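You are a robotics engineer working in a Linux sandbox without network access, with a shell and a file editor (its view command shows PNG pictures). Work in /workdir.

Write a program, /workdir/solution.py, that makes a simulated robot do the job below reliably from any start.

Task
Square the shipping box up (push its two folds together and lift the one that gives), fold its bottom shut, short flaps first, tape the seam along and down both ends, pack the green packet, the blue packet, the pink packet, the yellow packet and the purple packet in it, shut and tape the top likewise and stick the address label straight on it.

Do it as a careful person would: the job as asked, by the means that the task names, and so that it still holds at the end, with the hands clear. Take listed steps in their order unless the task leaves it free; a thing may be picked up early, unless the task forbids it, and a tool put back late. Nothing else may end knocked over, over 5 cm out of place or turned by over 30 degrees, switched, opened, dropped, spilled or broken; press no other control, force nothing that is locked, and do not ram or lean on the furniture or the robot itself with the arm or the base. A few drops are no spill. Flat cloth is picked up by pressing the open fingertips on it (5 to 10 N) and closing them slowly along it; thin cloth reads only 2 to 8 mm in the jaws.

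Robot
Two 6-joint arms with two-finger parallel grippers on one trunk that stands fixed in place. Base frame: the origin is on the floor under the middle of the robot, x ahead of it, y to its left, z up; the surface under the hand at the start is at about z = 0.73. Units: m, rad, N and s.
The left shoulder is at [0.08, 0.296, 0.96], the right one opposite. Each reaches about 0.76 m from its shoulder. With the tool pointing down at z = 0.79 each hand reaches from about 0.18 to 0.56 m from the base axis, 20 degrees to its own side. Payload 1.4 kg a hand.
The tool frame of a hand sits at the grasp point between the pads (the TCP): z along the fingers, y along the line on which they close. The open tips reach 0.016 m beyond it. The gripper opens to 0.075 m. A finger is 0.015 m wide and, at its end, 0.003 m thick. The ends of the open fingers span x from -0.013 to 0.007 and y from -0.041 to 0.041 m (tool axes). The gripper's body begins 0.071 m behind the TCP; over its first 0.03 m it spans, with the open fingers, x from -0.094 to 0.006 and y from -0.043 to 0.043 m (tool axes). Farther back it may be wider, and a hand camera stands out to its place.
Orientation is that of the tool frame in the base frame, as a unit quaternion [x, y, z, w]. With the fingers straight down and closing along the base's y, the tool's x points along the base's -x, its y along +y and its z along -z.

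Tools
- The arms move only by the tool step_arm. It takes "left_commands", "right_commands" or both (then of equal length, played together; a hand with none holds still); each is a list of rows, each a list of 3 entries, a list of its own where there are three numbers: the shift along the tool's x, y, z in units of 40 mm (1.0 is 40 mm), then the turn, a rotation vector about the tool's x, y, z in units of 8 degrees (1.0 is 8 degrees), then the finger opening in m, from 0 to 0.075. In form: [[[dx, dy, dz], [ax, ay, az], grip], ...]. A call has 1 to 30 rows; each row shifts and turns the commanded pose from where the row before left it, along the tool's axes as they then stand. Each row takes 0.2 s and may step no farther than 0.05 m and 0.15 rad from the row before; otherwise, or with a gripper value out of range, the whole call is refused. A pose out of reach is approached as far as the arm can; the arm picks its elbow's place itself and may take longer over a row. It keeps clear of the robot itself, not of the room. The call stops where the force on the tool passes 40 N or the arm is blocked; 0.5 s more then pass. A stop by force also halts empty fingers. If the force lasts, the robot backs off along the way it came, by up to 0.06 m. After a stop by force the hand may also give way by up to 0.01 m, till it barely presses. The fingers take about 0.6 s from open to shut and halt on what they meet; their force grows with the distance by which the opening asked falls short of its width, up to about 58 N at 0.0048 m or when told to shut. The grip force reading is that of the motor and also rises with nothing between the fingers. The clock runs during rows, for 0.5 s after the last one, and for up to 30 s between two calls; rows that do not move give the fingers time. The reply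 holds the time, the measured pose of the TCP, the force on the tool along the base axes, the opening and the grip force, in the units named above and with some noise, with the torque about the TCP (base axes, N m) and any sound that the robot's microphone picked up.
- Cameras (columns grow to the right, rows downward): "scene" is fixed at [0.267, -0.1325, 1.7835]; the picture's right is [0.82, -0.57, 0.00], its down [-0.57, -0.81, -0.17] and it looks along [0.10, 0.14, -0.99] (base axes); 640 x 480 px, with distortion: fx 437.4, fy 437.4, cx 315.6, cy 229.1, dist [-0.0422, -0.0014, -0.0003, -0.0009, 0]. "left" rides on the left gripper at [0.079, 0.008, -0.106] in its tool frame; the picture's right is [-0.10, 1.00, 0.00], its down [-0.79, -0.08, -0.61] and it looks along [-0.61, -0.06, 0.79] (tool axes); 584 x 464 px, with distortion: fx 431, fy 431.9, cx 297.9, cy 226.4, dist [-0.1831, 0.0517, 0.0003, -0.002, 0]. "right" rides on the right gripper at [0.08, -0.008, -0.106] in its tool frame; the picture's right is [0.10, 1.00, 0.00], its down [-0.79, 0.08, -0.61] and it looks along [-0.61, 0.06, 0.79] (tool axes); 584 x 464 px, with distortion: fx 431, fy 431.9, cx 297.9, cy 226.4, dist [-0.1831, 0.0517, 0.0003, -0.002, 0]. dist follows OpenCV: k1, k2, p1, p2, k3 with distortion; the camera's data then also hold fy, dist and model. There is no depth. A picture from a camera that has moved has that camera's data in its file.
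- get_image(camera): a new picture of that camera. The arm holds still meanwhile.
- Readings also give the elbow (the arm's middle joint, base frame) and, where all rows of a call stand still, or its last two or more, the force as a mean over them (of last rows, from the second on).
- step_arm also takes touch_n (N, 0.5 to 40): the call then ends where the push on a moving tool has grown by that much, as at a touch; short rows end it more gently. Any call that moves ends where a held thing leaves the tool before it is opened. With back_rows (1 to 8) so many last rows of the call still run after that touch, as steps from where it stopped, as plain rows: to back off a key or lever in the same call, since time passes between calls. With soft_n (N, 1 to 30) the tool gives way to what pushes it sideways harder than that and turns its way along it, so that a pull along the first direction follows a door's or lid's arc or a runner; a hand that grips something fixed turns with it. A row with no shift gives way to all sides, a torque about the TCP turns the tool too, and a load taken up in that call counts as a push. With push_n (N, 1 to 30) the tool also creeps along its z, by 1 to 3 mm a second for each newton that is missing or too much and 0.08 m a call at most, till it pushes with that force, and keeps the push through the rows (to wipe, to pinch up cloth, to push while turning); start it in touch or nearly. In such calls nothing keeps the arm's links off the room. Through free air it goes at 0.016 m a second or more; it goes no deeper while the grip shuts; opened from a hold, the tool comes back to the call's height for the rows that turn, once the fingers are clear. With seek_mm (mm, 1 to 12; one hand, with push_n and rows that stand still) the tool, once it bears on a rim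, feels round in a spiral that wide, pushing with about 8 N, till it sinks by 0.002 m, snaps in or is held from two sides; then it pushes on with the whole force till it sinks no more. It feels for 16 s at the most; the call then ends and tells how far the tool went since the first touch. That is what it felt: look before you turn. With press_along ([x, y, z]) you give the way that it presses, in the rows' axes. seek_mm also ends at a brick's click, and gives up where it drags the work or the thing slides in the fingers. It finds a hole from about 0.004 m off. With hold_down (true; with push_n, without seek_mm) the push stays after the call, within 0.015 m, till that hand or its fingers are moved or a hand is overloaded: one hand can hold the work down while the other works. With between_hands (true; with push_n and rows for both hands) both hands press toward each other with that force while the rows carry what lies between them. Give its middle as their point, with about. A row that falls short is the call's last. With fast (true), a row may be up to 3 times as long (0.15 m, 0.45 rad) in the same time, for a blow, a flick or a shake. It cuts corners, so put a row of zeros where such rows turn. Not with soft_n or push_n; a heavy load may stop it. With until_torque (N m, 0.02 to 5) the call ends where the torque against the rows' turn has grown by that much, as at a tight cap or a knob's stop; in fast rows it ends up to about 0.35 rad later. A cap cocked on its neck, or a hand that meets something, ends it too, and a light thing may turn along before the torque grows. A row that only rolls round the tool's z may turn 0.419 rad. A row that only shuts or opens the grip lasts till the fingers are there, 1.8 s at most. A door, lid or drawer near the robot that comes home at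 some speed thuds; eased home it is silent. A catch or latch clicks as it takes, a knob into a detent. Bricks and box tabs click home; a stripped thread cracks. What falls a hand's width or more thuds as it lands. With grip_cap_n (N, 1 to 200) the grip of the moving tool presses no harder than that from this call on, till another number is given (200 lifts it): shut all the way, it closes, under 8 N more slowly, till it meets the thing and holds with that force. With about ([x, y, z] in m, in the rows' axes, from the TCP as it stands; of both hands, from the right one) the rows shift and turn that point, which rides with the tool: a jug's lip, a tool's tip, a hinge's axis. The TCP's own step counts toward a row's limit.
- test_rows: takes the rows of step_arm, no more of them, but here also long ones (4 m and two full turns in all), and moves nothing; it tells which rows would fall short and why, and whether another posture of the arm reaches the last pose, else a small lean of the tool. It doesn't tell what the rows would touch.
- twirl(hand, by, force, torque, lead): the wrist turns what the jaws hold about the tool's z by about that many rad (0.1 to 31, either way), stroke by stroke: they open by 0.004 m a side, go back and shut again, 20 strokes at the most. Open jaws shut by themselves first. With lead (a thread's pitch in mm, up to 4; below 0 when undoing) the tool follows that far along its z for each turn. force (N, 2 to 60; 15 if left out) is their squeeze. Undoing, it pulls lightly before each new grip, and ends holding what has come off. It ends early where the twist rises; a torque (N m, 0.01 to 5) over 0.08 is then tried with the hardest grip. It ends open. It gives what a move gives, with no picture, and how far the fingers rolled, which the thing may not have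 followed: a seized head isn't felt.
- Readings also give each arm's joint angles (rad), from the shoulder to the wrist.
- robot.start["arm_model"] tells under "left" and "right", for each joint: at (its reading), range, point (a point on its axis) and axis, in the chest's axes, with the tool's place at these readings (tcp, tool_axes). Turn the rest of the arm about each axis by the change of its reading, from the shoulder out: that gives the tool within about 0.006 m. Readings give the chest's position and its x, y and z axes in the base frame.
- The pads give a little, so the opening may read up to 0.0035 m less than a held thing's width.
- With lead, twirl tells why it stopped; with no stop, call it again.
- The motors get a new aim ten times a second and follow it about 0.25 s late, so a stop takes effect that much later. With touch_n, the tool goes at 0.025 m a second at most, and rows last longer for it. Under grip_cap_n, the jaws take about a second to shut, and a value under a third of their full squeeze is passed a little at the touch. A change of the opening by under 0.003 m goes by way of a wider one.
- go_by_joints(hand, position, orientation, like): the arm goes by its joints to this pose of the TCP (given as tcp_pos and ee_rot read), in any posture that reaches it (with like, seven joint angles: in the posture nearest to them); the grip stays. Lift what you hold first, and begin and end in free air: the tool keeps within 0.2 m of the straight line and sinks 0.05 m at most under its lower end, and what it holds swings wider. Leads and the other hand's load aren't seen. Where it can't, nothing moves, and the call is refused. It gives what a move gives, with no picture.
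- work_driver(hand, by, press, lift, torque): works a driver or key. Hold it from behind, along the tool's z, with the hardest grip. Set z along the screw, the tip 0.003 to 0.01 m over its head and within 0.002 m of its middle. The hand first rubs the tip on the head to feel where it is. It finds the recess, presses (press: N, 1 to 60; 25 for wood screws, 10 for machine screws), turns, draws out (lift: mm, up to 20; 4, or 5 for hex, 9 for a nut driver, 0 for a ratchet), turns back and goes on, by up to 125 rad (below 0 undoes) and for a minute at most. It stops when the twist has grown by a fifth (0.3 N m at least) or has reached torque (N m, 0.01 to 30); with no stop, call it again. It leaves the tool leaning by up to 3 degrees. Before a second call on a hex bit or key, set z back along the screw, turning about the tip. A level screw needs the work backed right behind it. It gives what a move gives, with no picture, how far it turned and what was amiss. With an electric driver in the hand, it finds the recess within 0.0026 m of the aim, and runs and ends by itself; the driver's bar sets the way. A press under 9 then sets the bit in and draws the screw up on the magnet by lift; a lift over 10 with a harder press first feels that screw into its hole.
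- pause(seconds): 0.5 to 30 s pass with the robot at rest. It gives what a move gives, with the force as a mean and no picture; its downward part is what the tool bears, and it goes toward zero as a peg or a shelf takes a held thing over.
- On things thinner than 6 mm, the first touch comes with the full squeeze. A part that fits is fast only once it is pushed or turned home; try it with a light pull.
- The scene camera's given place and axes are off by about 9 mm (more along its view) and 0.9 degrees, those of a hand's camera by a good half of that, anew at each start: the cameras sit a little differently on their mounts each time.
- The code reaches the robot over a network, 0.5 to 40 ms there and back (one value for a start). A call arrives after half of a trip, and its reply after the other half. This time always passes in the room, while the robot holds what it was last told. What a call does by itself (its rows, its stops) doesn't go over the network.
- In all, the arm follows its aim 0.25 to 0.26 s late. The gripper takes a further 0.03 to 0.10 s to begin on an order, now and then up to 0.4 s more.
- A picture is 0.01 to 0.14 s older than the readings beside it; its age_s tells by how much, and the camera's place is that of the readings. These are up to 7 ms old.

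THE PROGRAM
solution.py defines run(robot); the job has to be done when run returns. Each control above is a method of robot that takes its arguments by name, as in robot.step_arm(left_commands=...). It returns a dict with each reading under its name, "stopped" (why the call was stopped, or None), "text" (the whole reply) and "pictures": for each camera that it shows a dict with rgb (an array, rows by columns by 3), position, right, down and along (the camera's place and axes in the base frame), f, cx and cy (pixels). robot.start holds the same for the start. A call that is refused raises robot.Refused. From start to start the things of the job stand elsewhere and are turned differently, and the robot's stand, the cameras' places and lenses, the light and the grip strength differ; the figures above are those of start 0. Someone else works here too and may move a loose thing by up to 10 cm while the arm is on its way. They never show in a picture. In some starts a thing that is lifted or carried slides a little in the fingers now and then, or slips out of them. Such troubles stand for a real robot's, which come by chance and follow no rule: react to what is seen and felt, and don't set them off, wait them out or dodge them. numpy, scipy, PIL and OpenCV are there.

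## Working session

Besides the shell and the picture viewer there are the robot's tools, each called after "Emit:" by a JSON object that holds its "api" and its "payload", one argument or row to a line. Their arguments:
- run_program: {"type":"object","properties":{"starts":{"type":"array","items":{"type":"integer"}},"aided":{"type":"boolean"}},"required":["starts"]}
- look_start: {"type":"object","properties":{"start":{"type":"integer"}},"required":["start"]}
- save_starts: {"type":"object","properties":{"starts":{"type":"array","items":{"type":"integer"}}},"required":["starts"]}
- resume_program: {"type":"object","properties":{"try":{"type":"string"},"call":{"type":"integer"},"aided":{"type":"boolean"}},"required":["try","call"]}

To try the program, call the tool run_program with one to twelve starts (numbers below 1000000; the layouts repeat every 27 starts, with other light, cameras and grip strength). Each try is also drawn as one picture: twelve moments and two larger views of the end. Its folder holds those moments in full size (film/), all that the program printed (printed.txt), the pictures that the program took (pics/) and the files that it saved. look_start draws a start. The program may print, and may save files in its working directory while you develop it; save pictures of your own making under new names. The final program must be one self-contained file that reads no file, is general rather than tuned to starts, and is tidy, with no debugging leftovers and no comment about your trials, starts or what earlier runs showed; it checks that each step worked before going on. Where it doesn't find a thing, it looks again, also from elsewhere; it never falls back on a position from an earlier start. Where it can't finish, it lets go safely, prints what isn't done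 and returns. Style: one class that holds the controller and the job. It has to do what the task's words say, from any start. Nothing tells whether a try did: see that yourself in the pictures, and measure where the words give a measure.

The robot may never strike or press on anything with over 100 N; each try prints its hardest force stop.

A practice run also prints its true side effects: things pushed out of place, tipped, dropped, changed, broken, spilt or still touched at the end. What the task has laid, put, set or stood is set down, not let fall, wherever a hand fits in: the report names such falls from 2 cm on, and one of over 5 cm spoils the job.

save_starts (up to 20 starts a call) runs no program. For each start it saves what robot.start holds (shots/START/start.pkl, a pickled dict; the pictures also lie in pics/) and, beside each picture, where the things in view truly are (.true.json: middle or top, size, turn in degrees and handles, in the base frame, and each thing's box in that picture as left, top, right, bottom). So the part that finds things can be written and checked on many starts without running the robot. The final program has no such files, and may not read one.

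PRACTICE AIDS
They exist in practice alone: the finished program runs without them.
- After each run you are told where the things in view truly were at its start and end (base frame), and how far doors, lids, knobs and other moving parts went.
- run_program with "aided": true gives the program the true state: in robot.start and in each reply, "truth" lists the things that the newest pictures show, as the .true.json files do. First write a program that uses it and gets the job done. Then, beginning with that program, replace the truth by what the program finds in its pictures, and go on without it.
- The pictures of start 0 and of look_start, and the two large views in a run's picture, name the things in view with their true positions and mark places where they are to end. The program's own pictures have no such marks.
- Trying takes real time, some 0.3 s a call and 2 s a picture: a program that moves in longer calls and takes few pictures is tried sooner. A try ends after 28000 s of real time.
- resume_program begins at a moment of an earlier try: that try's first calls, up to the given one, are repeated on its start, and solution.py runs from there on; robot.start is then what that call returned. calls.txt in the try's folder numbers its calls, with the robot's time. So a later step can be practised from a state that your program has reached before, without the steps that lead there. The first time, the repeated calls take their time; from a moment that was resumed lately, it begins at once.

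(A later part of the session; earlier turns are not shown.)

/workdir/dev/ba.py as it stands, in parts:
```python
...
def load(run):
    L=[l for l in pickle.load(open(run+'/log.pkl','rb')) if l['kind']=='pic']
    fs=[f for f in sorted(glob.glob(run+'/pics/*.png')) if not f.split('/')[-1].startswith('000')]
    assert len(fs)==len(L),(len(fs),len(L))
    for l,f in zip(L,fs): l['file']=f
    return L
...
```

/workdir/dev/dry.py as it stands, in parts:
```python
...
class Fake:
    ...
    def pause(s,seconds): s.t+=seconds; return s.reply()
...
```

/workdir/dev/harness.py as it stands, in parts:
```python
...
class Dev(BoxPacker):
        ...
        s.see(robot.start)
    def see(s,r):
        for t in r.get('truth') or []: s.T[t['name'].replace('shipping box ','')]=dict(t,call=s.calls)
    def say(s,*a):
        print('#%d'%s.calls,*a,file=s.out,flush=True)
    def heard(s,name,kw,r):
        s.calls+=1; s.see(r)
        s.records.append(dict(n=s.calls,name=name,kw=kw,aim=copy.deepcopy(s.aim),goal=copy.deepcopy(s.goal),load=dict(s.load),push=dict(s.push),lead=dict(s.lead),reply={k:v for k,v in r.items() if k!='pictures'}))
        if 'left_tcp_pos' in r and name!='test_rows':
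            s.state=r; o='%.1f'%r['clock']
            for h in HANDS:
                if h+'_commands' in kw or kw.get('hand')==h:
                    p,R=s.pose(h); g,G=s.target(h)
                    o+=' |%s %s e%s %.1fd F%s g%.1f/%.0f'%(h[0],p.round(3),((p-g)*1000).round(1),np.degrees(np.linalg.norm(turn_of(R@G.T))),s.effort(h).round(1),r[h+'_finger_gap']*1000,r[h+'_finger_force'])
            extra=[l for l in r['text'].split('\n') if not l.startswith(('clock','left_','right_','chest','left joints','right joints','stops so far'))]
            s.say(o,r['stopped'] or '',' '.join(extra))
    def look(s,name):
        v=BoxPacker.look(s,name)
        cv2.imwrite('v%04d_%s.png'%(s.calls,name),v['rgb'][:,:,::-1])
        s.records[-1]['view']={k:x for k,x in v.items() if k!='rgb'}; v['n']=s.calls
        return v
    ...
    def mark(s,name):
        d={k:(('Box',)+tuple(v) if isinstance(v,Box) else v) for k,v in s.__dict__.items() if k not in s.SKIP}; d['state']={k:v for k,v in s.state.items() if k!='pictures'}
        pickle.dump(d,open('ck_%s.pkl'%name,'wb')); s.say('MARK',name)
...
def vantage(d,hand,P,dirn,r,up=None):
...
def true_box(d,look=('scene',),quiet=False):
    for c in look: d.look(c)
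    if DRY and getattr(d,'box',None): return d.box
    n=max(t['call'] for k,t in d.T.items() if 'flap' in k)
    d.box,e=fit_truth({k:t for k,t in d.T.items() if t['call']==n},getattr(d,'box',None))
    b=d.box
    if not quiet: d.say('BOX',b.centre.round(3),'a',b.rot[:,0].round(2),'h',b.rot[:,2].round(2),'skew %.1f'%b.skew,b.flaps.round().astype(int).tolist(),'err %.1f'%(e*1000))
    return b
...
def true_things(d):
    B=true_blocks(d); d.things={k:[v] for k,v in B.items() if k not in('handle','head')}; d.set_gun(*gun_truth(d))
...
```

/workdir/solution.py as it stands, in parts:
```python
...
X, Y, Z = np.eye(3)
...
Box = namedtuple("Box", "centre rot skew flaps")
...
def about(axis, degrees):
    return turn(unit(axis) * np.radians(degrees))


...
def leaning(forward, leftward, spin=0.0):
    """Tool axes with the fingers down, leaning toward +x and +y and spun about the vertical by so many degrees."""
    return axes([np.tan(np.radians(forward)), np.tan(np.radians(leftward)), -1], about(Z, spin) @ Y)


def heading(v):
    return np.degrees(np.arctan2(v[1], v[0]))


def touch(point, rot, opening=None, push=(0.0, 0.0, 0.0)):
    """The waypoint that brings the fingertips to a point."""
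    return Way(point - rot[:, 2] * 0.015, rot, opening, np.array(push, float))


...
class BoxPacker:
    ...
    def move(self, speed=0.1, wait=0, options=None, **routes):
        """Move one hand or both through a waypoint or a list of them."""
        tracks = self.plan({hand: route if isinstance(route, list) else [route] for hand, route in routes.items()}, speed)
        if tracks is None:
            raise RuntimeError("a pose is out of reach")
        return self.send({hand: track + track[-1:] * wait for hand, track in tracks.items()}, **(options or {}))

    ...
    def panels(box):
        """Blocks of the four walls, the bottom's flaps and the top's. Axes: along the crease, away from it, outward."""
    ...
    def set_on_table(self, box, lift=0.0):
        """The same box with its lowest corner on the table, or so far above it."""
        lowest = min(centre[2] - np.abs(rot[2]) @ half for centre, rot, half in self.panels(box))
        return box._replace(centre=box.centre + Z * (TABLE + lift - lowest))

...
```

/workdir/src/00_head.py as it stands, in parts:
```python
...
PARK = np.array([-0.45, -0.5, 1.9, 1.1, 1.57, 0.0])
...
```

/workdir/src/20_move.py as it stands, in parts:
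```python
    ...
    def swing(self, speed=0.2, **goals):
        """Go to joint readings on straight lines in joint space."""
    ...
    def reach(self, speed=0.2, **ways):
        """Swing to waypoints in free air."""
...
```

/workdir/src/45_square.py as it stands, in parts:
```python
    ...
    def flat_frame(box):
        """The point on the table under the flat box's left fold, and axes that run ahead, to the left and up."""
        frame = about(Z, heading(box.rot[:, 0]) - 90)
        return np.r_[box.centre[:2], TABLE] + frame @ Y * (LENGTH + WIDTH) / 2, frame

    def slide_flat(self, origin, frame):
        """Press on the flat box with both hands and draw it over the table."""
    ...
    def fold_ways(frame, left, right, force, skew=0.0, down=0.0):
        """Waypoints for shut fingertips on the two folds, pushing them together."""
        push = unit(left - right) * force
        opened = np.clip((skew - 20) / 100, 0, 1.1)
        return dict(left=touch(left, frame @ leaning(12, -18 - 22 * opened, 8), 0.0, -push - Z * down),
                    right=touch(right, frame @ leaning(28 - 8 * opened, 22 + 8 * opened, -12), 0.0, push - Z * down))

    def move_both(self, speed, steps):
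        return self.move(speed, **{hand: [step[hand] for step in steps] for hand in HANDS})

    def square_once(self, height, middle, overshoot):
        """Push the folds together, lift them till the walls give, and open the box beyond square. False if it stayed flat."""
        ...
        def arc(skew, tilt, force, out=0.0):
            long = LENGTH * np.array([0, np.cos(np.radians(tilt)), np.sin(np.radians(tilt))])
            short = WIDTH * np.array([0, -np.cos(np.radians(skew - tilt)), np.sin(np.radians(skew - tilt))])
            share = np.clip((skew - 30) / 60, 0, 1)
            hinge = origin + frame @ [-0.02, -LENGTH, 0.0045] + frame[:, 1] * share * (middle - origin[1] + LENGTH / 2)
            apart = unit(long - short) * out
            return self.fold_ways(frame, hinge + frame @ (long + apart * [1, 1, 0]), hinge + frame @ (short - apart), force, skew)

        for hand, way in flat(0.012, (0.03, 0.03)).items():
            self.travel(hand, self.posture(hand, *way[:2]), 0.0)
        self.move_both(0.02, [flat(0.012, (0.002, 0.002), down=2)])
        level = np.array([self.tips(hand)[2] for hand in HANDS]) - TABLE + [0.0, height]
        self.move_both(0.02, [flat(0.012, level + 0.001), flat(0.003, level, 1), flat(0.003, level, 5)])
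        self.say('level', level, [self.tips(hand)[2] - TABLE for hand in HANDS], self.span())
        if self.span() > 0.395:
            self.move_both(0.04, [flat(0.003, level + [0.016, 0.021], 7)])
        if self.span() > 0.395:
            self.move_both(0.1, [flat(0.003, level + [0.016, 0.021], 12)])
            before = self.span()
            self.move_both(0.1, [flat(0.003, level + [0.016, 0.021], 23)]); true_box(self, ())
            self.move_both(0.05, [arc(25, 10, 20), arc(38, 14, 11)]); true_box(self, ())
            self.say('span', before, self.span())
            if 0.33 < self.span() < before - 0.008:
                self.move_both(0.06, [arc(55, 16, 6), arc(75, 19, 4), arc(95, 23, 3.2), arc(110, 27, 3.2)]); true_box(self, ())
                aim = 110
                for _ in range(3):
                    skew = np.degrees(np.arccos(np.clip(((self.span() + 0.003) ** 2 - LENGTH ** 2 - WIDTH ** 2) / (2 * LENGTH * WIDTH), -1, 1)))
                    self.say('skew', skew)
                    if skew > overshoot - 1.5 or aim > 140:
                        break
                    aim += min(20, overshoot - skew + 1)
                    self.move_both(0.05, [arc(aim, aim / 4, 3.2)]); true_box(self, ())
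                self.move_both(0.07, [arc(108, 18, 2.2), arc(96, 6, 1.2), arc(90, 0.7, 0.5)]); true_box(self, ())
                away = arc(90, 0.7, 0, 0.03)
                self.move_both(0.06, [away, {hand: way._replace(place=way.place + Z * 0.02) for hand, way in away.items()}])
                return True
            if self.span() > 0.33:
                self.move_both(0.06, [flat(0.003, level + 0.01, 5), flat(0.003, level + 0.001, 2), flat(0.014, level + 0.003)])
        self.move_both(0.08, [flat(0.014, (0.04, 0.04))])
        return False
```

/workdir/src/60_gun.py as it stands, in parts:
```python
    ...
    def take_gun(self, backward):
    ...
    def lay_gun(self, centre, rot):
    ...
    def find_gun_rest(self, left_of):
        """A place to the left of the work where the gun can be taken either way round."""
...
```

Emit:
{"api": "run_program", "payload": {
  "starts": [9,2],
  "aided": true
}}

```text
start 9: the program ran to its end; ended at 139 s after 66 calls; force stops 0; side effects: parcel back bottom is still touched; picture: runs/031_start9/film.png
truly, at the start (base frame, m): shipping box middle [0.415, 0.185, 0.732], turned -90.0 degrees; green packet middle [0.61, 0.27, 0.746], turned -87.0 degrees; shipping box inside top [0.37, 0.185, 0.818], turned -90.0 degrees; blue packet middle [0.61, 0.15, 0.745], turned -92.0 degrees; pink packet middle [0.654, 0.033, 0.742], turned -7.0 degrees; yellow packet middle [0.651, -0.132, 0.744], turned -78.0 degrees; purple packet middle [0.391, -0.2, 0.742], turned 75.0 degrees; address label middle [0.48, -0.2, 0.805], turned -90.0 degrees; shipping box back bottom flap middle [0.321, 0.015, 0.742], turned to 0.0 degrees (shut 90.0, open 0.0); shipping box back wall middle [0.415,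 0.015, 0.742], turned to 178.0 degrees (shut 90.0, open 0.0); shipping box left bottom flap middle [0.325, 0.22, 0.739], turned to 0.0 degrees (shut 90.0, open 0.0); shipping box back top flap middle [0.509, 0.015, 0.742], turned to 0.0 degrees (shut 90.0, open 0.0); label feeder middle [0.506, -0.2, 0.767], turned -90.0 degrees; shipping box front bottom flap middle [0.321, 0.185, 0.732], turned to 0.0 degrees (shut 90.0, open 0.0); shipping box left wall middle [0.415, 0.22, 0.739], turned to 2.0 degrees (shut 90.0, open 0.0); shipping box left top flap middle [0.505, 0.22, 0.739], turned to 0.0 degrees (shut 90.0, open 0.0)
truly, at the end (base frame, m): shipping box middle [0.273, 0.122, 0.866], turned -24.0 degrees; green packet middle [0.61, 0.27, 0.746], turned -87.0 degrees; shipping box inside top [0.308, 0.199, 0.915], turned -24.0 degrees; blue packet middle [0.61, 0.15, 0.745], turned -92.0 degrees; pink packet middle [0.654, 0.033, 0.742], turned -7.0 degrees; yellow packet middle [0.651, -0.132, 0.744], turned -78.0 degrees; purple packet middle [0.391, -0.2, 0.742], turned 75.0 degrees; address label middle [0.48, -0.2, 0.805], turned -90.0 degrees; shipping box back bottom flap middle [0.423, 0.198, 0.966], turned to 1.3 degrees (shut 90.0, open 0.0); shipping box right bottom flap middle [0.457, 0.108, 0.959], turned to 0.8 degrees (shut 90.0, open 0.0); shipping box back wall middle [0.425, 0.203, 0.873], turned to 128.3 degrees (shut 90.0, open 0.0); shipping box right wall middle [0.459, 0.111, 0.87], turned to 51.7 degrees (shut 90.0, open 0.0); shipping box left bottom flap middle [0.238, 0.209, 0.959], turned to 1.2 degrees (shut 90.0, open 0.0); shipping box front bottom flap middle [0.271, 0.117, 0.96], turned to -1.3 degrees (shut 90.0, open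 0.0); shipping box left wall middle [0.239, 0.214, 0.87], turned to 51.7 degrees (shut 90.0, open 0.0); shipping box right top flap middle [0.461, 0.115, 0.78], turned to 0.2 degrees (shut 90.0, open 0.0)
truly, parts that move: shipping box back bottom flap turns from 90 (shut) to 0 (open) degrees: 0 at the start, -1.8 to 1.3 on the way, 1.3 at the end; shipping box back wall turns from 90 (shut) to 0 (open) degrees: 178 at the start, 45.1 to 178 on the way, 128.3 at the end; shipping box left bottom flap turns from 90 (shut) to 0 (open) degrees: 0 at the start, 0 to 4.1 on the way, 1.2 at the end; shipping box back top flap turns from 90 (shut) to 0 (open) degrees: 0 at the start, -0.2 to 0.1 on the way, -0.2 at the end; shipping box front bottom flap turns from 90 (shut) to 0 (open) degrees: 0 at the start, -2.7 to 0.1 on the way, -1.3 at the end; shipping box left wall turns from 90 (shut) to 0 (open) degrees: 2 at the start, 2 to 134.9 on the way, 51.7 at the end; shipping box left top flap turns from 90 (shut) to 0 (open) degrees: 0 at the start, 0 to 0 on the way, 0 at the end; shipping box front top flap turns from 90 (shut) to 0 (open) degrees: 0 at the start, 0 to 0.5 on the way, 0.5 at the end

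start 2: the program ran to its end; ended at 2 s after 2 calls; force stops 0; side effects: none; picture: runs/031_start2/film.png
truly, at the start (base frame, m): shipping box middle [0.492, 0.249, 0.732], turned -95.0 degrees; green packet middle [0.677, 0.343, 0.746], turned -101.0 degrees; shipping box inside top [0.448, 0.253, 0.818], turned -95.0 degrees; blue packet middle [0.683, 0.221, 0.745], turned -145.0 degrees; pink packet middle [0.641, -0.158, 0.742], turned -95.0 degrees; yellow packet middle [0.664, -0.052, 0.744], turned 37.0 degrees; purple packet middle [0.403, -0.128, 0.742], turned 137.0 degrees; address label middle [0.516, -0.13, 0.805], turned -89.0 degrees; shipping box left bottom flap middle [0.406, 0.292, 0.739], turned to 0.0 degrees (shut 90.0, open 0.0); shipping box front bottom flap middle [0.399, 0.257, 0.732], turned to 0.0 degrees (shut 90.0, open 0.0); shipping box back bottom flap middle [0.384, 0.088, 0.742], turned to 0.0 degrees (shut 90.0, open 0.0); shipping box left wall middle [0.495, 0.284, 0.739], turned to 2.0 degrees (shut 90.0, open 0.0); red rag middle [0.555, -0.588, 0.747]; shipping box right bottom flap middle [0.384, 0.052, 0.735], turned to -0.0 degrees (shut 90.0, open 0.0); shipping box back wall middle [0.477, 0.08, 0.742], turned to 178.0 degrees (shut 90.0, open 0.0); shipping box left top flap middle [0.585, 0.276, 0.739], turned to 0.0 degrees (shut 90.0, open 0.0)
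truly, at the end (base frame, m): shipping box middle [0.492, 0.249, 0.732], turned -95.0 degrees; green packet middle [0.677, 0.343, 0.746], turned -101.0 degrees; shipping box inside top [0.448, 0.253, 0.818], turned -95.0 degrees; blue packet middle [0.683, 0.221, 0.745], turned -145.0 degrees; pink packet middle [0.641, -0.158, 0.742], turned -95.0 degrees; yellow packet middle [0.664, -0.052, 0.744], turned 37.0 degrees; purple packet middle [0.403, -0.128, 0.742], turned 137.0 degrees; address label middle [0.516, -0.13, 0.805], turned -89.0 degrees; shipping box left bottom flap middle [0.406, 0.292, 0.739], turned to 0.0 degrees (shut 90.0, open 0.0); shipping box front bottom flap middle [0.399, 0.257, 0.732], turned to 0.0 degrees (shut 90.0, open 0.0); shipping box left wall middle [0.495, 0.284, 0.739], turned to 2.0 degrees (shut 90.0, open 0.0)
truly, parts that move: shipping box left bottom flap turns from 90 (shut) to 0 (open) degrees: 0 at the start, 0 to 0 on the way, 0 at the end; shipping box front bottom flap turns from 90 (shut) to 0 (open) degrees: 0 at the start, 0 to 0 on the way, 0 at the end; shipping box back bottom flap turns from 90 (shut) to 0 (open) degrees: 0 at the start, 0 to 0 on the way, 0 at the end; shipping box left wall turns from 90 (shut) to 0 (open) degrees: 2 at the start, 2 to 2 on the way, 2 at the end; shipping box right bottom flap turns from 90 (shut) to 0 (open) degrees: -0 at the start, -0 to -0 on the way, -0 at the end; shipping box back wall turns from 90 (shut) to 0 (open) degrees: 178 at the start, 178 to 178 on the way, 178 at the end; shipping box left top flap turns from 90 (shut) to 0 (open) degrees: 0 at the start, 0 to 0 on the way, 0 at the end
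no gun truth
Traceback (most recent call last):
  File "solution.py", line 998, in run
    try: main(d)
         ~~~~^^^
  File "solution.py", line 1068, in main
    if 'red tape gun' not in d.T and not DRY: print('no gun truth'); assert abs(b.centre[0]-0.415)<0.002
                                                                            ^^^^^^^^^^^^^^^^^^^^^^^^^^^^
AssertionError
```

```bash
cd /workdir; for r in $(ls -d runs/031*); do echo $r; cut -c1-190 $r/log.txt | tail -n +20; done
```

```text
runs/031_start2
runs/031_start9
#19 39.9 |l [0.372 0.323 0.785] e[ 1.1 -1.8  0.1] 0.9d F[-0.3  0.7  1.3] g0.2/41 |r [0.373 0.107 0.782] e[ 2.1 -2.9 -1.7] 1.0d F[-0.5  0.1  1. ] g0.0/45  
#20 BOX [0.415 0.151 0.737] a [ 0.01  1.   -0.  ] h [ 1.   -0.01  0.  ] skew 2.0 [[0, 0, 0, 0], [0, 0, 0, 0]] err 0.6
#21 41.3 |l [0.395 0.374 0.775] e[0.1 1.4 0.7] 0.5d F[-0.2 -0.4 -0.2] g0.2/41  
#22 45.7 |r [0.473 0.091 0.946] e[-1.  -0.2 -7.5] 1.2d F[-0.1 -0.7  0.8] g0.0/45  
#23 49.9 |r [ 0.384 -0.074  0.769] e[-2.2 -3.  -3. ] 0.4d F[ 0.2  0.3 -0.6] g0.0/45  
#24 52.0 |l [0.391 0.373 0.747] e[-3.7  0.3  0.5] 0.4d F[ 0.4 -0.6 -3.3] g0.2/41 |r [ 0.377 -0.077  0.745] e[-8.5 -6.2  1. ] 1.9d F[ 2.9  3.7 -7.7] g0.0/45  
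#25 54.5 |l [0.392 0.36  0.748] e[-2.7 -3.5  1.2] 0.9d F[ 0.1 -4.6 -0.7] g0.2/40 |r [ 0.385 -0.058  0.753] e[-0.4  3.8  1.3] 0.7d F[ 0.2  4.4 -0.2] g0.0/45  
#25 level [0.0025 0.0097] [np.float64(0.0037499321747864744), np.float64(0.010987993877284441)] 0.40837629428116107
#26 55.7 |l [0.394 0.358 0.762] e[-0.9 -5.  -0.9] 1.0d F[-0.3 -5.7  2.1] g0.2/41 |r [ 0.385 -0.057  0.773] e[-0.7  4.8  0.1] 0.6d F[-0.7  5.   2.6] g0.0/45  
#27 56.8 |l [0.394 0.357 0.764] e[-0.3 -6.   1.3] 1.2d F[ -0.2 -10.6   1.3] g0.2/41 |r [ 0.385 -0.056  0.774] e[-0.6  6.3  0.8] 0.9d F[-0.8  9.5  2.9] g0.0/45  
#28 58.5 |l [0.395 0.354 0.765] e[ 0.  -9.6  2.6] 1.8d F[ -0.5 -20.9   1.9] g0.2/41 |r [ 0.386 -0.053  0.776] e[-0.1  9.   2.6] 1.4d F[-1. 20.  3.] g0.0/44  
#28 BOX [0.417 0.151 0.752] a [0.03 1.   0.01] h [ 1.   -0.03 -0.09] skew 4.1 [[0, 0, 0, 0], [0, 0, 0, 0]] err 0.6
#29 61.1 |l [0.389 0.347 0.806] e[-5.3  4.  -0.3] 2.4d F[  1.6 -12.2   1.8] g0.2/41 |r [ 0.397 -0.042  0.83 ] e[10.5 13.9 13.4] 4.3d F[-1.8  7.7  1.3] g0.0/45  
#29 BOX [0.42  0.155 0.803] a [-0.03  0.97  0.24] h [ 1.    0.03 -0.  ] skew 42.4 [[0, 0, 0, 0], [0, 0, 0, 0]] err 0.6
#29 span 0.40339652862694103 0.37909530978339817
#30 64.2 |l [0.394 0.254 0.856] e[-0.   0.7  0.7] 0.5d F[-0.  -3.5 -0. ] g0.2/41 |r [0.388 0.007 0.917] e[-0.3  4.3  1.5] 0.9d F[-0.4  2.  -0.2] g0.0/45  
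#30 BOX [0.416 0.129 0.874] a [0.02 0.88 0.47] h [ 1.   -0.02  0.  ] skew 112.6 [[0, 0, 0, 0], [0, 0, 0, 0]] err 0.6
#30 skew 110.18577985783807
#31 65.8 |l [0.393 0.24  0.876] e[-0.5 -3.   1.6] 0.7d F[ 0.1 -2.1  1.2] g0.2/41 |r [0.387 0.051 0.915] e[-2.4  5.7 -0.1] 1.1d F[-0.2  1.4  0.2] g0.0/45  
#31 BOX [0.415 0.144 0.883] a [0.03 0.83 0.55] h [ 1.   -0.04 -0.  ] skew 134.9 [[0, 0, 0, 0], [0, 0, 0, 0]] err 0.8
#31 skew 132.07612969939441
#32 68.7 |l [0.391 0.275 0.749] e[-2.6 -3.2 -0.7] 0.8d F[0.1 0.2 0.1] g0.2/41 |r [0.388 0.026 0.918] e[-0.6  3.8  0.7] 1.2d F[-0.  -0.7 -0.5] g0.0/45  
#32 BOX [0.414 0.146 0.818] a [ 0.02  1.   -0.  ] h [ 1.   -0.02 -0.  ] skew 97.1 [[0, 0, 0, 0], [0, 0, 0, 0]] err 0.8
#33 70.3 |l [0.394 0.303 0.769] e[ 0.1 -0.3 -0.7] 0.4d F[0.  0.5 0.4] g0.2/41 |r [ 0.388 -0.004  0.953] e[ 0.2 -0.6 -1.1] 0.3d F[-0.4 -0.6  1.2] g0.0/45  
#34 BOX [0.412 0.105 0.813] a [0.03 1.   0.  ] h [ 1.   -0.03 -0.  ] skew 68.7 [[0, 0, 0, 0], [0, 0, 0, 0]] err 0.7
#34 MARK squared
#34 l 1.50 [ 0.  22.5 30.   0.  22.5 30. ]
#34 r -0.41 [-154.122   44.039   14.016   24.625]
#35 78.9 |l [0.446 0.413 1.289] e[ 0.3 -0.3 -0.5] 0.1d F[-1.7  0.1  4.4] g0.2/41  
#36 84.0 |l [0.409 0.263 0.831] e[-2.8 -0.2 -0.4] 1.2d F[ 1.2 -1.3 -0.7] g0.2/41  
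#37 87.4 |r [ 0.581 -0.204  0.99 ] e[-2.9 -0.5 -2. ] 0.8d F[ 2.1  0.3 -0.5] g50.5/0  
#38 89.1 |r [ 0.486 -0.229  0.85 ] e[-2.5 -0.5 -3.2] 0.6d F[ 0.7  0.2 -0. ] g50.5/0  
#39 91.6 |r [ 0.404 -0.055  0.806] e[ 0.5  0.2 -1.3] 0.2d F[-0.   0.3 -0.2] g50.5/0  
#40 94.3 |l [0.412 0.243 0.822] e[0.9 2.3 0.3] 1.1d F[-1.2 -6.8 -1.3] g0.2/41 |r [ 0.403 -0.03   0.815] e[-1.3  1.4 -1.2] 0.5d F[ 0.5  5.  -0.4] g50.5/0  
#41 95.6 |l [0.411 0.241 0.86 ] e[-0.2  1.  -2.4] 1.0d F[-1.3 -5.4  0.4] g0.2/41 |r [ 0.399 -0.031  0.85 ] e[-5.3  0.3 -6.6] 1.5d F[-0.1  3.9  1. ] g50.5/0  
#41 BOX [0.41  0.107 0.849] a [0.06 1.   0.01] h [ 1.   -0.06 -0.02] skew 74.4 [[0, 2, 0, 0], [0, 0, 0, 0]] err 0.6
#42 97.2 |l [0.409 0.249 0.893] e[ 0.4  0.7 -0.5] 0.7d F[ 0.6 -4.7  0.4] g0.2/41 |r [ 0.399 -0.025  0.882] e[-3.2  0.1 -4.9] 0.9d F[-0.5  3.5  1.1] g50.5/0  
#42 BOX [0.408 0.114 0.884] a [ 0.04  1.   -0.  ] h [ 0.96 -0.04 -0.27] skew 71.0 [[0, 1, 0, 0], [0, 0, 0, 0]] err 0.8
#43 98.7 |l [0.405 0.256 0.916] e[-0.1 -0.3 -2.2] 0.4d F[-1.6 -4.   0.9] g0.2/41 |r [ 0.397 -0.018  0.905] e[-2.8  0.4 -4.7] 1.3d F[-0.1  3.8  1.7] g50.5/0  
#43 BOX [0.404 0.121 0.908] a [ 0.02  1.   -0.01] h [ 0.86 -0.02 -0.51] skew 68.5 [[0, 1, 0, 0], [0, 0, 0, 0]] err 0.6
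#44 100.3 |l [0.402 0.263 0.932] e[-0.  -1.  -1.8] 0.3d F[-0.9 -3.7  0.7] g0.2/41 |r [ 0.394 -0.009  0.918] e[-1.9  1.  -5.1] 1.1d F[-0.   4.1  1.2] g50.5/0  
#44 BOX [0.4   0.128 0.923] a [-0.    1.   -0.01] h [ 0.71 -0.   -0.71] skew 66.4 [[0, 1, 0, 0], [0, 0, 0, 0]] err 0.7
#45 101.8 |l [0.399 0.271 0.936] e[ 0.2 -0.5 -1.7] 0.4d F[-0.3 -4.   0.6] g0.2/41 |r [ 0.391 -0.002  0.927] e[-1.7  1.3 -2. ] 0.3d F[-0.2  4.1 -0.5] g50.5/0  
#45 BOX [0.396 0.136 0.929] a [-0.02  1.   -0.01] h [ 0.5   0.   -0.86] skew 66.2 [[0, 1, 0, 0], [0, 0, 0, 0]] err 0.7
#46 103.3 |l [0.395 0.278 0.93 ] e[ 0.4 -0.4 -1.9] 0.4d F[-0.4 -4.   0.6] g0.2/41 |r [0.389 0.006 0.921] e[-1.8  2.  -3.7] 0.3d F[-0.5  3.3 -0.3] g50.5/0  
#46 BOX [0.393 0.144 0.922] a [-0.03  1.   -0.  ] h [ 0.27  0.01 -0.96] skew 64.7 [[0, 1, 0, 0], [0, 0, 0, 0]] err 0.6
#47 105.0 |l [0.391 0.286 0.912] e[-0.4  0.2 -2.9] 0.4d F[-0.4 -4.5  0.7] g0.2/41 |r [0.388 0.015 0.906] e[-0.9  2.6 -3.2] 0.4d F[-0.4  3.2  0.3] g50.5/0  
#47 BOX [0.389 0.152 0.906] a [-0.05  1.    0.01] h [ 0.01  0.01 -1.  ] skew 63.3 [[0, 1, 0, 0], [0, 0, 0, 0]] err 0.7
#48 106.4 |l [0.388 0.285 0.873] e[-3.5 -1.  -1.5] 0.5d F[ 0.4 -4.7  0.1] g0.2/42 |r [0.385 0.014 0.867] e[-3.7  1.8 -1.9] 0.4d F[-0.3  3.2  0.3] g50.6/0  
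#48 BOX [0.386 0.152 0.867] a [-0.06  1.    0.01] h [ 0.    0.01 -1.  ] skew 63.1 [[0, 1, 0, 0], [0, 0, 0, 0]] err 0.9
#49 108.8 |l [0.401 0.31  0.874] e[ 0.5  0.7 -0.4] 0.3d F[-0.2  0.   0.1] g0.2/41 |r [ 0.378 -0.012  0.866] e[-1.9 -0.6 -3.4] 0.3d F[-0.4 -0.9  0.1] g50.6/0  
#50 BOX [0.385 0.151 0.866] a [-0.06  1.    0.  ] h [-0.  0. -1.] skew 63.2 [[0, 1, 0, 0], [0, 0, 0, 0]] err 0.6
#50 MARK stood
#50 l 1.27 [ -0.011 -21.679  33.679 -38.504 -27.68   -4.911  16.071]
#50 r 0.65 [   0.012 -115.899   59.29    22.638 -180.      60.      -0.569]
#51 113.6 |l [0.431 0.378 0.95 ] e[-0.5  0.  -2. ] 0.4d F[ 0.3  0.4 -0. ] g0.2/41  
#52 115.2 |l [0.393 0.303 0.982] e[-1.8  1.2 -1.5] 0.5d F[ 0.5 -1.4 -0.5] g0.2/41  
#53 116.7 |r [ 0.352 -0.084  0.86 ] e[-2.1 -1.4 -1.6] 0.6d F[0.1 0.6 0.4] g0.0/46  
#54 120.2 |r [ 0.547 -0.312  1.184] e[-1.8 -0.7  1.9] 0.6d F[ 1.2  0.3 -0.1] g0.0/46  
#55 123.5 |r [ 0.387 -0.01   0.982] e[ 2.1 -1.2  1.1] 0.6d F[ 0.4  1.1 -1.4] g0.0/46  
#56 124.7 |l [0.385 0.283 0.981] e[-1.2  0.2 -1.9] 0.5d F[ 0.7 -0.6  0. ] g0.2/41 |r [0.395 0.01  0.979] e[ 0.9 -1.1 -1.5] 0.2d F[ 0.4  1.  -0.8] g0.0/46  
#56 BOX [0.385 0.151 0.866] a [-0.06  1.   -0.  ] h [ 0. -0. -1.] skew 63.2 [[0, 1, 0, 0], [0, 0, 0, 0]] err 0.6
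#57 126.2 |l [0.379 0.26  0.979] e[ 1.4  2.8 -2.3] 0.8d F[-0.4 -1.6 -1.1] g0.2/41 |r [0.406 0.032 0.975] e[ 1.4 -1.9 -1.8] 0.6d F[-0.7  0.  -0.2] g0.0/46  
#57 BOX [0.35  0.155 0.866] a [-0.44  0.9  -0.  ] h [-0. -0. -1.] skew 55.9 [[2, 3, 0, 0], [0, 0, 0, 0]] err 0.6
#58 127.8 |l [0.368 0.241 0.967] e[-1.9  6.4 -1.6] 1.5d F[ 0.6 -3.  -1.8] g0.2/41 |r [0.423 0.05  0.967] e[ 9.1 -4.2  4.4] 2.1d F[-0.5  2.  -1.5] g0.0/46  
#58 BOX [0.358 0.163 0.866] a [-0.57  0.82 -0.  ] h [-0. -0. -1.] skew 35.6 [[2, 4, 0, -2], [0, 0, 0, 0]] err 0.6
#59 129.2 |l [0.365 0.224 0.948] e[-0.7  4.6  0.5] 0.7d F[ 0.3 -2.  -2.7] g0.2/41 |r [0.428 0.064 0.945] e[ 8.5 -2.5  4.7] 2.0d F[-0.6  1.4 -1.3] g0.0/46  
#59 BOX [0.369 0.16  0.866] a [-0.7   0.72 -0.  ] h [ 0. -0. -1.] skew 25.6 [[2, 2, -1, -1], [0, 0, 0, 0]] err 0.6
#60 130.8 |l [0.365 0.217 0.933] e[-1.8  3.1  5.8] 0.2d F[ 0.4 -1.5 -5.2] g0.2/41 |r [0.425 0.068 0.924] e[ 3.8 -0.5  4.1] 1.2d F[-0.2  0.9 -1.1] g0.0/46  
#60 BOX [0.369 0.156 0.866] a [-0.77  0.64 -0.  ] h [-0. -0. -1.] skew 24.8 [[4, 2, -3, -1], [0, 0, 0, 0]] err 0.7
#61 132.1 |l [0.371 0.218 0.901] e[0.4 1.6 0.1] 0.3d F[-0.3 -0.1 -0.7] g0.2/41 |r [0.42  0.061 0.891] e[ 0.7 -2.  -3.8] 0.3d F[-0.2  0.1 -0.1] g0.0/46  
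#61 BOX [0.353 0.144 0.869] a [-0.91  0.42 -0.  ] h [ 0.02  0.04 -1.  ] skew 38.8 [[1, 1, -3, 1], [0, 0, 0, 0]] err 0.5
#62 133.4 |l [0.368 0.216 0.926] e[ 1.6  2.  -1. ] 0.7d F[-0.2 -0.4  1.1] g0.2/41 |r [0.423 0.067 0.916] e[ 1.8 -2.1 -3.6] 0.7d F[-0.4  0.   0.5] g0.0/46  
#62 BOX [0.349 0.149 0.872] a [-0.91  0.41 -0.  ] h [ 0.04  0.09 -0.99] skew 46.4 [[1, 1, -1, 1], [0, 0, 0, 0]] err 0.6
#63 134.8 |l [0.366 0.221 0.946] e[ 0.1  1.7 -1.5] 0.6d F[ 0.  -0.1  1.3] g0.2/41 |r [0.422 0.065 0.939] e[ 2.2 -0.9 -1.1] 0.6d F[-0.8 -1.   0.6] g0.0/46  
#63 BOX [0.347 0.152 0.873] a [-0.91  0.41 -0.  ] h [ 0.04  0.1  -0.99] skew 49.6 [[1, 1, -1, 1], [0, 0, 0, 0]] err 0.6
#64 136.1 |l [0.37  0.236 0.967] e[ 0.5  1.5 -1.8] 0.6d F[-0.3  0.2  1.5] g0.2/41 |r [0.413 0.054 0.957] e[-0.  -0.3 -5.5] 0.4d F[-1.1 -1.9  1.3] g0.0/46  
#64 BOX [0.349 0.162 0.87 ] a [-0.91  0.41 -0.  ] h [ 0.02  0.04 -1.  ] skew 51.7 [[1, 1, -1, 1], [0, 0, 0, 0]] err 0.8
#65 138.7  
#66 BOX [0.349 0.162 0.87 ] a [-0.91  0.41 -0.  ] h [ 0.02  0.04 -1.  ] skew 51.7 [[1, 1, -1, 1], [0, 0, 0, 0]] err 0.5
#66 MARK end
```

```bash
cd /workdir
cat > dev/mk.py <<'E'
#!/usr/bin/env python3
"""mk.py exp.py [checkpoint.pkl | cal | runs/X@call]"""
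import sys,glob,pickle,base64,zlib,os
import numpy as np
src=''.join(open(f).read() for f in sorted(glob.glob('/workdir/src/*.py')))
saved=''
if len(sys.argv)>2:
    a=sys.argv[2]
    if '@' in a:
        R,n=a.split('@'); n=int(n); cks=[pickle.load(open(f,'rb')) for f in glob.glob(R+'/ck_*.pkl')]
        d=min((c for c in cks if c['calls']>=n),key=lambda c:c['calls'])
        rec=[r for r in pickle.load(open(R+'/rec.pkl','rb')) if r['n']<=n]; r=rec[-1]; assert r['n']==n
        d.update({k:r[k] for k in('aim','goal','load','push','lead')}); d.update(r.get('more',{})); d['calls']=n
        d['state']=[x for x in rec if 'left_tcp_pos' in x['reply'] and x['name']!='test_rows'][-1]['reply']
        if 'more' not in r:
            for h in('left','right'): d['grip'][h]=[x['kw'][h+'_commands'][-1][2] for x in rec if h+'_commands' in x['kw']][-1]
        raw=pickle.dumps(d)
    else: raw=open('/workdir/dev/cal.pkl' if a=='cal' else a,'rb').read()
    saved=base64.b64encode(zlib.compress(raw)).decode()
    d=pickle.loads(raw)
    if 'calls' in d: print('resume at call',d['calls'])
open('/workdir/solution.py','w').write(src+open('/workdir/dev/harness.py').read()+open(sys.argv[1]).read()+'\nSAVED=%r\n'%saved)
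compile(open('/workdir/solution.py').read(),'s','exec')
E
python3 - <<'E'
s=open('/workdir/dev/harness.py').read()
s=s.replace("lead=dict(s.lead),reply","lead=dict(s.lead),more=s.plain(('grip','things','gun','held','cargo','box','adrift')),reply")
s=s.replace("    def see(s,r):","    def plain(s,keys): return {k:(('Box',)+tuple(v) if isinstance(v,Box) else copy.copy(v)) for k,v in s.__dict__.items() if k in keys}\n    def see(s,r):")
open('/workdir/dev/harness.py','w').write(s)
E
cat > dev/e12.py <<'E'
def main(d):
    d.look('scene')
    if DRY: d.box=d.set_on_table(Box(np.array([0.414,0.146,0]),np.column_stack([Y,Z,X]),97,np.zeros((2,4))))
    b=true_box(d,()); F=about(Z,heading(b.rot[:,0])-90); H=d.panels(b)[2][0]+F@[-0.02,-0.12,0.002]
    def R(th,T,rad,out=0):
        u=np.array([0,-np.cos(np.radians(th)),np.sin(np.radians(th))]); t=np.array([0,u[2],-u[1]])
        return touch(H+F@(u*(0.172+out)-t*(0.002+out)),F@leaning(22,30,-12),0.0,F@(t*T-u*rad))
    L=lambda y,z,f=0:touch(H+F@[0,0.243+y,z],F@leaning(12,-35,8),0.0,F@[0,-f,0])
    d.move(0.05,left=L(0,0.002,1),right=R(105,1,5)); true_box(d,())
    d.move(0.12,left=[L(0.05,0.01),L(0.19,0.1)]); true_box(d,())
    for over,hold in ((140,0),(140,8),(150,0),(160,0),(170,0),(170,6)):
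        d.move(0.08,right=[R(a,2,4) for a in np.linspace(110,over,4)]); x=true_box(d,()).skew
        if hold: d.robot.pause(seconds=hold)
        d.move(0.08,right=[R(a,1.5,4) for a in np.linspace(over,105,4)]); true_box(d,())
        d.move(0.12,left=[L(0.05,0.01),L(0.004,0.003)])
        d.move(0.05,right=[R(100,0.5,0.5),R(90,0,0),R(80,0,0),R(70,0,0),R(70,0,0,0.02)],wait=2); b=true_box(d,())
        print(over,hold,round(x,1),'->',round(b.skew,1))
        H=d.panels(b)[2][0]+F@[-0.02,-0.12,0.002]
        if b.skew>88 and not DRY: break
        s=b.skew
        d.move(0.05,left=[L(0.002,0.002),L(0,0.002,1),L(0,0.002,2),L(0,0.002,2)],right=[R(s,0,0,0.01),R(s,0.5,1),R((s+105)/2,1,2),R(105,1,5)]); true_box(d,())
        d.move(0.12,left=[L(0.05,0.01),L(0.19,0.1)])
E
python3 dev/mk.py dev/e12.py runs/031_start9@32; python3 dev/dry.py 9 resume
```

```text
resume at call 32
140 0 97 -> 97
140 8 97 -> 97
150 0 97 -> 97
160 0 97 -> 97
170 0 97 -> 97
170 6 97 -> 97
dry: 127 s, 73 calls
```

Emit:
{"api": "resume_program", "payload": {
  "try": "runs/031_start9",
  "call": 32,
  "aided": true
}}

```text
start 9: the program ran to its end; ended at 73 s after 2 calls; force stops 0; side effects: none; picture: runs/032_start9/film.png
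truly, at the start (base frame, m): shipping box middle [0.415, 0.185, 0.732], turned -90.0 degrees; green packet middle [0.61, 0.27, 0.746], turned -87.0 degrees; shipping box inside top [0.37, 0.185, 0.818], turned -90.0 degrees; blue packet middle [0.61, 0.15, 0.745], turned -92.0 degrees; pink packet middle [0.654, 0.033, 0.742], turned -7.0 degrees; yellow packet middle [0.651, -0.132, 0.744], turned -78.0 degrees; purple packet middle [0.391, -0.2, 0.742], turned 75.0 degrees; address label middle [0.48, -0.2, 0.805], turned -90.0 degrees; shipping box back bottom flap middle [0.321, 0.015, 0.742], turned to 0.0 degrees (shut 90.0, open 0.0); shipping box back wall middle [0.415, 0.015, 0.742], turned to 178.0 degrees (shut 90.0, open 0.0); shipping box left bottom flap middle [0.325, 0.22, 0.739], turned to 0.0 degrees (shut 90.0, open 0.0); shipping box back top flap middle [0.509, 0.015, 0.742], turned to 0.0 degrees (shut 90.0, open 0.0); label feeder middle [0.506, -0.2, 0.767], turned -90.0 degrees; shipping box front bottom flap middle [0.321, 0.185, 0.732], turned to 0.0 degrees (shut 90.0, open 0.0); shipping box left wall middle [0.415, 0.22, 0.739], turned to 2.0 degrees (shut 90.0, open 0.0); shipping box left top flap middle [0.505, 0.22, 0.739], turned to 0.0 degrees (shut 90.0, open 0.0)
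truly, at the end (base frame, m): shipping box middle [0.418, 0.237, 0.732], turned -92.0 degrees; green packet middle [0.61, 0.27, 0.746], turned -87.0 degrees; shipping box inside top [0.373, 0.238, 0.818], turned -92.0 degrees; blue packet middle [0.61, 0.15, 0.745], turned -92.0 degrees; pink packet middle [0.654, 0.033, 0.742], turned -7.0 degrees; yellow packet middle [0.651, -0.132, 0.744], turned -78.0 degrees; purple packet middle [0.391, -0.2, 0.742], turned 75.0 degrees; address label middle [0.48, -0.2, 0.805], turned -90.0 degrees; shipping box back wall middle [0.413, 0.067, 0.742], turned to 178.0 degrees (shut 90.0, open 0.0); shipping box back bottom flap middle [0.319, 0.069, 0.742], turned to 0.1 degrees (shut 90.0, open 0.0); shipping box back top flap middle [0.507, 0.064, 0.742], turned to -0.0 degrees (shut 90.0, open 0.0); red tape gun middle [0.486, 0.588, 0.759], turned -30.0 degrees; shipping box left wall middle [0.419, 0.272, 0.739], turned to 2.0 degrees (shut 90.0, open 0.0); shipping box left top flap middle [0.509, 0.269, 0.739], turned to -0.0 degrees (shut 90.0, open 0.0); shipping box left bottom flap middle [0.329, 0.274, 0.739], turned to 0.1 degrees (shut 90.0, open 0.0); shipping box front bottom flap middle [0.324, 0.239, 0.732], turned to 0.2 degrees (shut 90.0, open 0.0)
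truly, parts that move: shipping box back bottom flap turns from 90 (shut) to 0 (open) degrees: 0 at the start, 0 to 0.1 on the way, 0.1 at the end; shipping box back wall turns from 90 (shut) to 0 (open) degrees: 178 at the start, 177 to 178 on the way, 178 at the end; shipping box left bottom flap turns from 90 (shut) to 0 (open) degrees: 0 at the start, 0 to 0.1 on the way, 0.1 at the end; shipping box back top flap turns from 90 (shut) to 0 (open) degrees: 0 at the start, 0 to 0 on the way, -0 at the end; shipping box front bottom flap turns from 90 (shut) to 0 (open) degrees: 0 at the start, 0 to 0.2 on the way, 0.2 at the end; shipping box left wall turns from 90 (shut) to 0 (open) degrees: 2 at the start, 2 to 3 on the way, 2 at the end; shipping box left top flap turns from 90 (shut) to 0 (open) degrees: 0 at the start, 0 to 0 on the way, -0 at the end; shipping box front top flap turns from 90 (shut) to 0 (open) degrees: 0 at the start, 0 to 0.3 on the way, 0.3 at the end
Traceback (most recent call last):
  File "solution.py", line 999, in run
    try: main(d)
         ~~~~^^^
  File "solution.py", line 1076, in main
    d.move(0.12,left=[L(0.05,0.01),L(0.19,0.1)]); true_box(d,())
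    ~~~~~~^^^^^^^^^^^^^^^^^^^^^^^^^^^^^^^^^^^^^^
  File "solution.py", line 329, in move
    raise RuntimeError("a pose is out of reach")
RuntimeError: a pose is out of reach
```

```bash
cd /workdir; cut -c1-190 runs/032_start9/log.txt | head -40
```

```text
#33 BOX [0.416 0.152 0.737] a [ 0.03  1.   -0.  ] h [ 1.   -0.03 -0.  ] skew 2.0 [[0, 0, 0, 0], [0, 0, 0, 0]] err 0.6
#34 72.7 |l [0.435 0.462 0.766] e[35.7 93.3 17.3] 22.5d F[  3.8 -18.2  -9. ] g0.0/41 |r [0.397 0.034 0.763] e[   6.1 -118.8 -149.7] 32.6d F[-5.5 10.7 26.8] g0.2/45  
#34 BOX [0.415 0.152 0.737] a [ 0.03  1.   -0.  ] h [ 1.   -0.03  0.  ] skew 2.0 [[0, 0, 0, 0], [0, 0, 0, 0]] err 0.6
#34 Traceback (most recent call last):
  File "solution.py", line 999, in run
    try: main(d)
         ~~~~^^^
  File "solution.py", line 1076, in main
    d.move(0.12,left=[L(0.05,0.01),L(0.19,0.1)]); true_box(d,())
    ~~~~~~^^^^^^^^^^^^^^^^^^^^^^^^^^^^^^^^^^^^^^
  File "solution.py", line 329, in move
    raise RuntimeError("a pose is out of reach")
RuntimeError: a pose is out of reach

#34 MARK end
```

```bash
cd /workdir; python3 - <<'E'
s=open('src/45_square.py').read()
s=s.replace("leaning(12, -18 - 22 * opened, 8)","leaning(10, -27 - 13 * opened, 15)").replace("leaning(28 - 8 * opened, 22 + 8 * opened, -12)","leaning(24 - 4 * opened, 29 + opened, -18)")
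s=s.replace("[-0.02, ","[0.0, ").replace("level + [0.016, 0.021]","level + [0.03, 0.026]").replace("0.026], 23)])","0.026], 27)] * 2)")
s=s.replace("arc(25, 10, 20)","arc(27, 11, 22)")
i,j=s.index("                self.move_both(0.06, [arc(55"),s.index("                return True")
s=s[:i]+"""                self.move_both(0.07, [arc(55, 13, 6), arc(75, 10, 4), arc(90, 5, 3), arc(100, 0.7, 2.5)]); true_box(self, ())
"""+s[j:]
open('src/45_square.py','w').write(s)
s=open('dev/harness.py').read()
s+='''
def start_truth(d):
    d.swing(left=PARK,right=PARK); d.look('scene')
    if 'red tape gun' not in d.T and not DRY:
        d.reach(left=vantage(d,'left',np.array([0.48,0.45,0.76]),np.array([0.5,0,-1]),0.33)); d.look('left'); assert 'red tape gun' in d.T; d.look('scene')
    true_things(d); return true_box(d,())
'''
open('dev/harness.py','w').write(s)
s=open('dev/e12.py').read()
s=s.replace("    d.look('scene')\n","""    b=start_truth(d)
    o,F=d.flat_frame(b); rest=d.find_gun_rest(o[1]+0.19); d.say(rest[0],heading(rest[1][:,0]))
    d.take_gun(False); d.lay_gun(*rest)
    o0,F0=o+[-0.02,0.09,0],np.eye(3)
    d.slide_flat(o0,F0)
    if DRY: d.box=b._replace(centre=b.centre+o0-o)
    for h in (0.006,0.0075,0.0045,0.006):
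        b=true_box(d)
        if d.square_once(h,0.14,131) or DRY: break
    d.mark('open')
""").replace("F@[-0.02,-0.12","F@[0.0,-0.12").replace("leaning(22,30,-12)","leaning(20,30,-18)").replace("leaning(12,-35,8)","leaning(10,-38+y*100,15)")
open('dev/e12.py','w').write(s)
E
python3 dev/mk.py dev/e12.py cal; for s in 9 2; do python3 dev/dry.py $s | tail -3; grep -v '|' /tmp/dry/log.txt | head -3; done
```

```text
170 0 97 -> 97
170 6 97 -> 97
dry: 199 s, 71 calls
#2 BOX [0.415 0.1   0.737] a [-0.  1. -0.] h [1. 0. 0.] skew 2.0 [[0, 0, 0, 0], [0, 0, 0, 0]] err 0.6
#2 [0.4856 0.626  0.759 ] -29.999999999999996
#26 level [0.002 0.008] [np.float64(0.0020012400072235703), np.float64(0.007987194364614258)] 0.4160408614917322
170 0 97 -> 97
170 6 97 -> 97
dry: 196 s, 70 calls
#2 BOX [0.485 0.164 0.737] a [ 0.09  1.   -0.  ] h [ 1.   -0.09  0.  ] skew 2.0 [[0, 0, 0, 0], [0, 0, 0, 0]] err 0.6
#2 [0.4235 0.6939 0.759 ] 110.0
#25 level [0.002 0.008] [np.float64(0.0020204264586988208), np.float64(0.007979348946254516)] 0.41603207363614025
```

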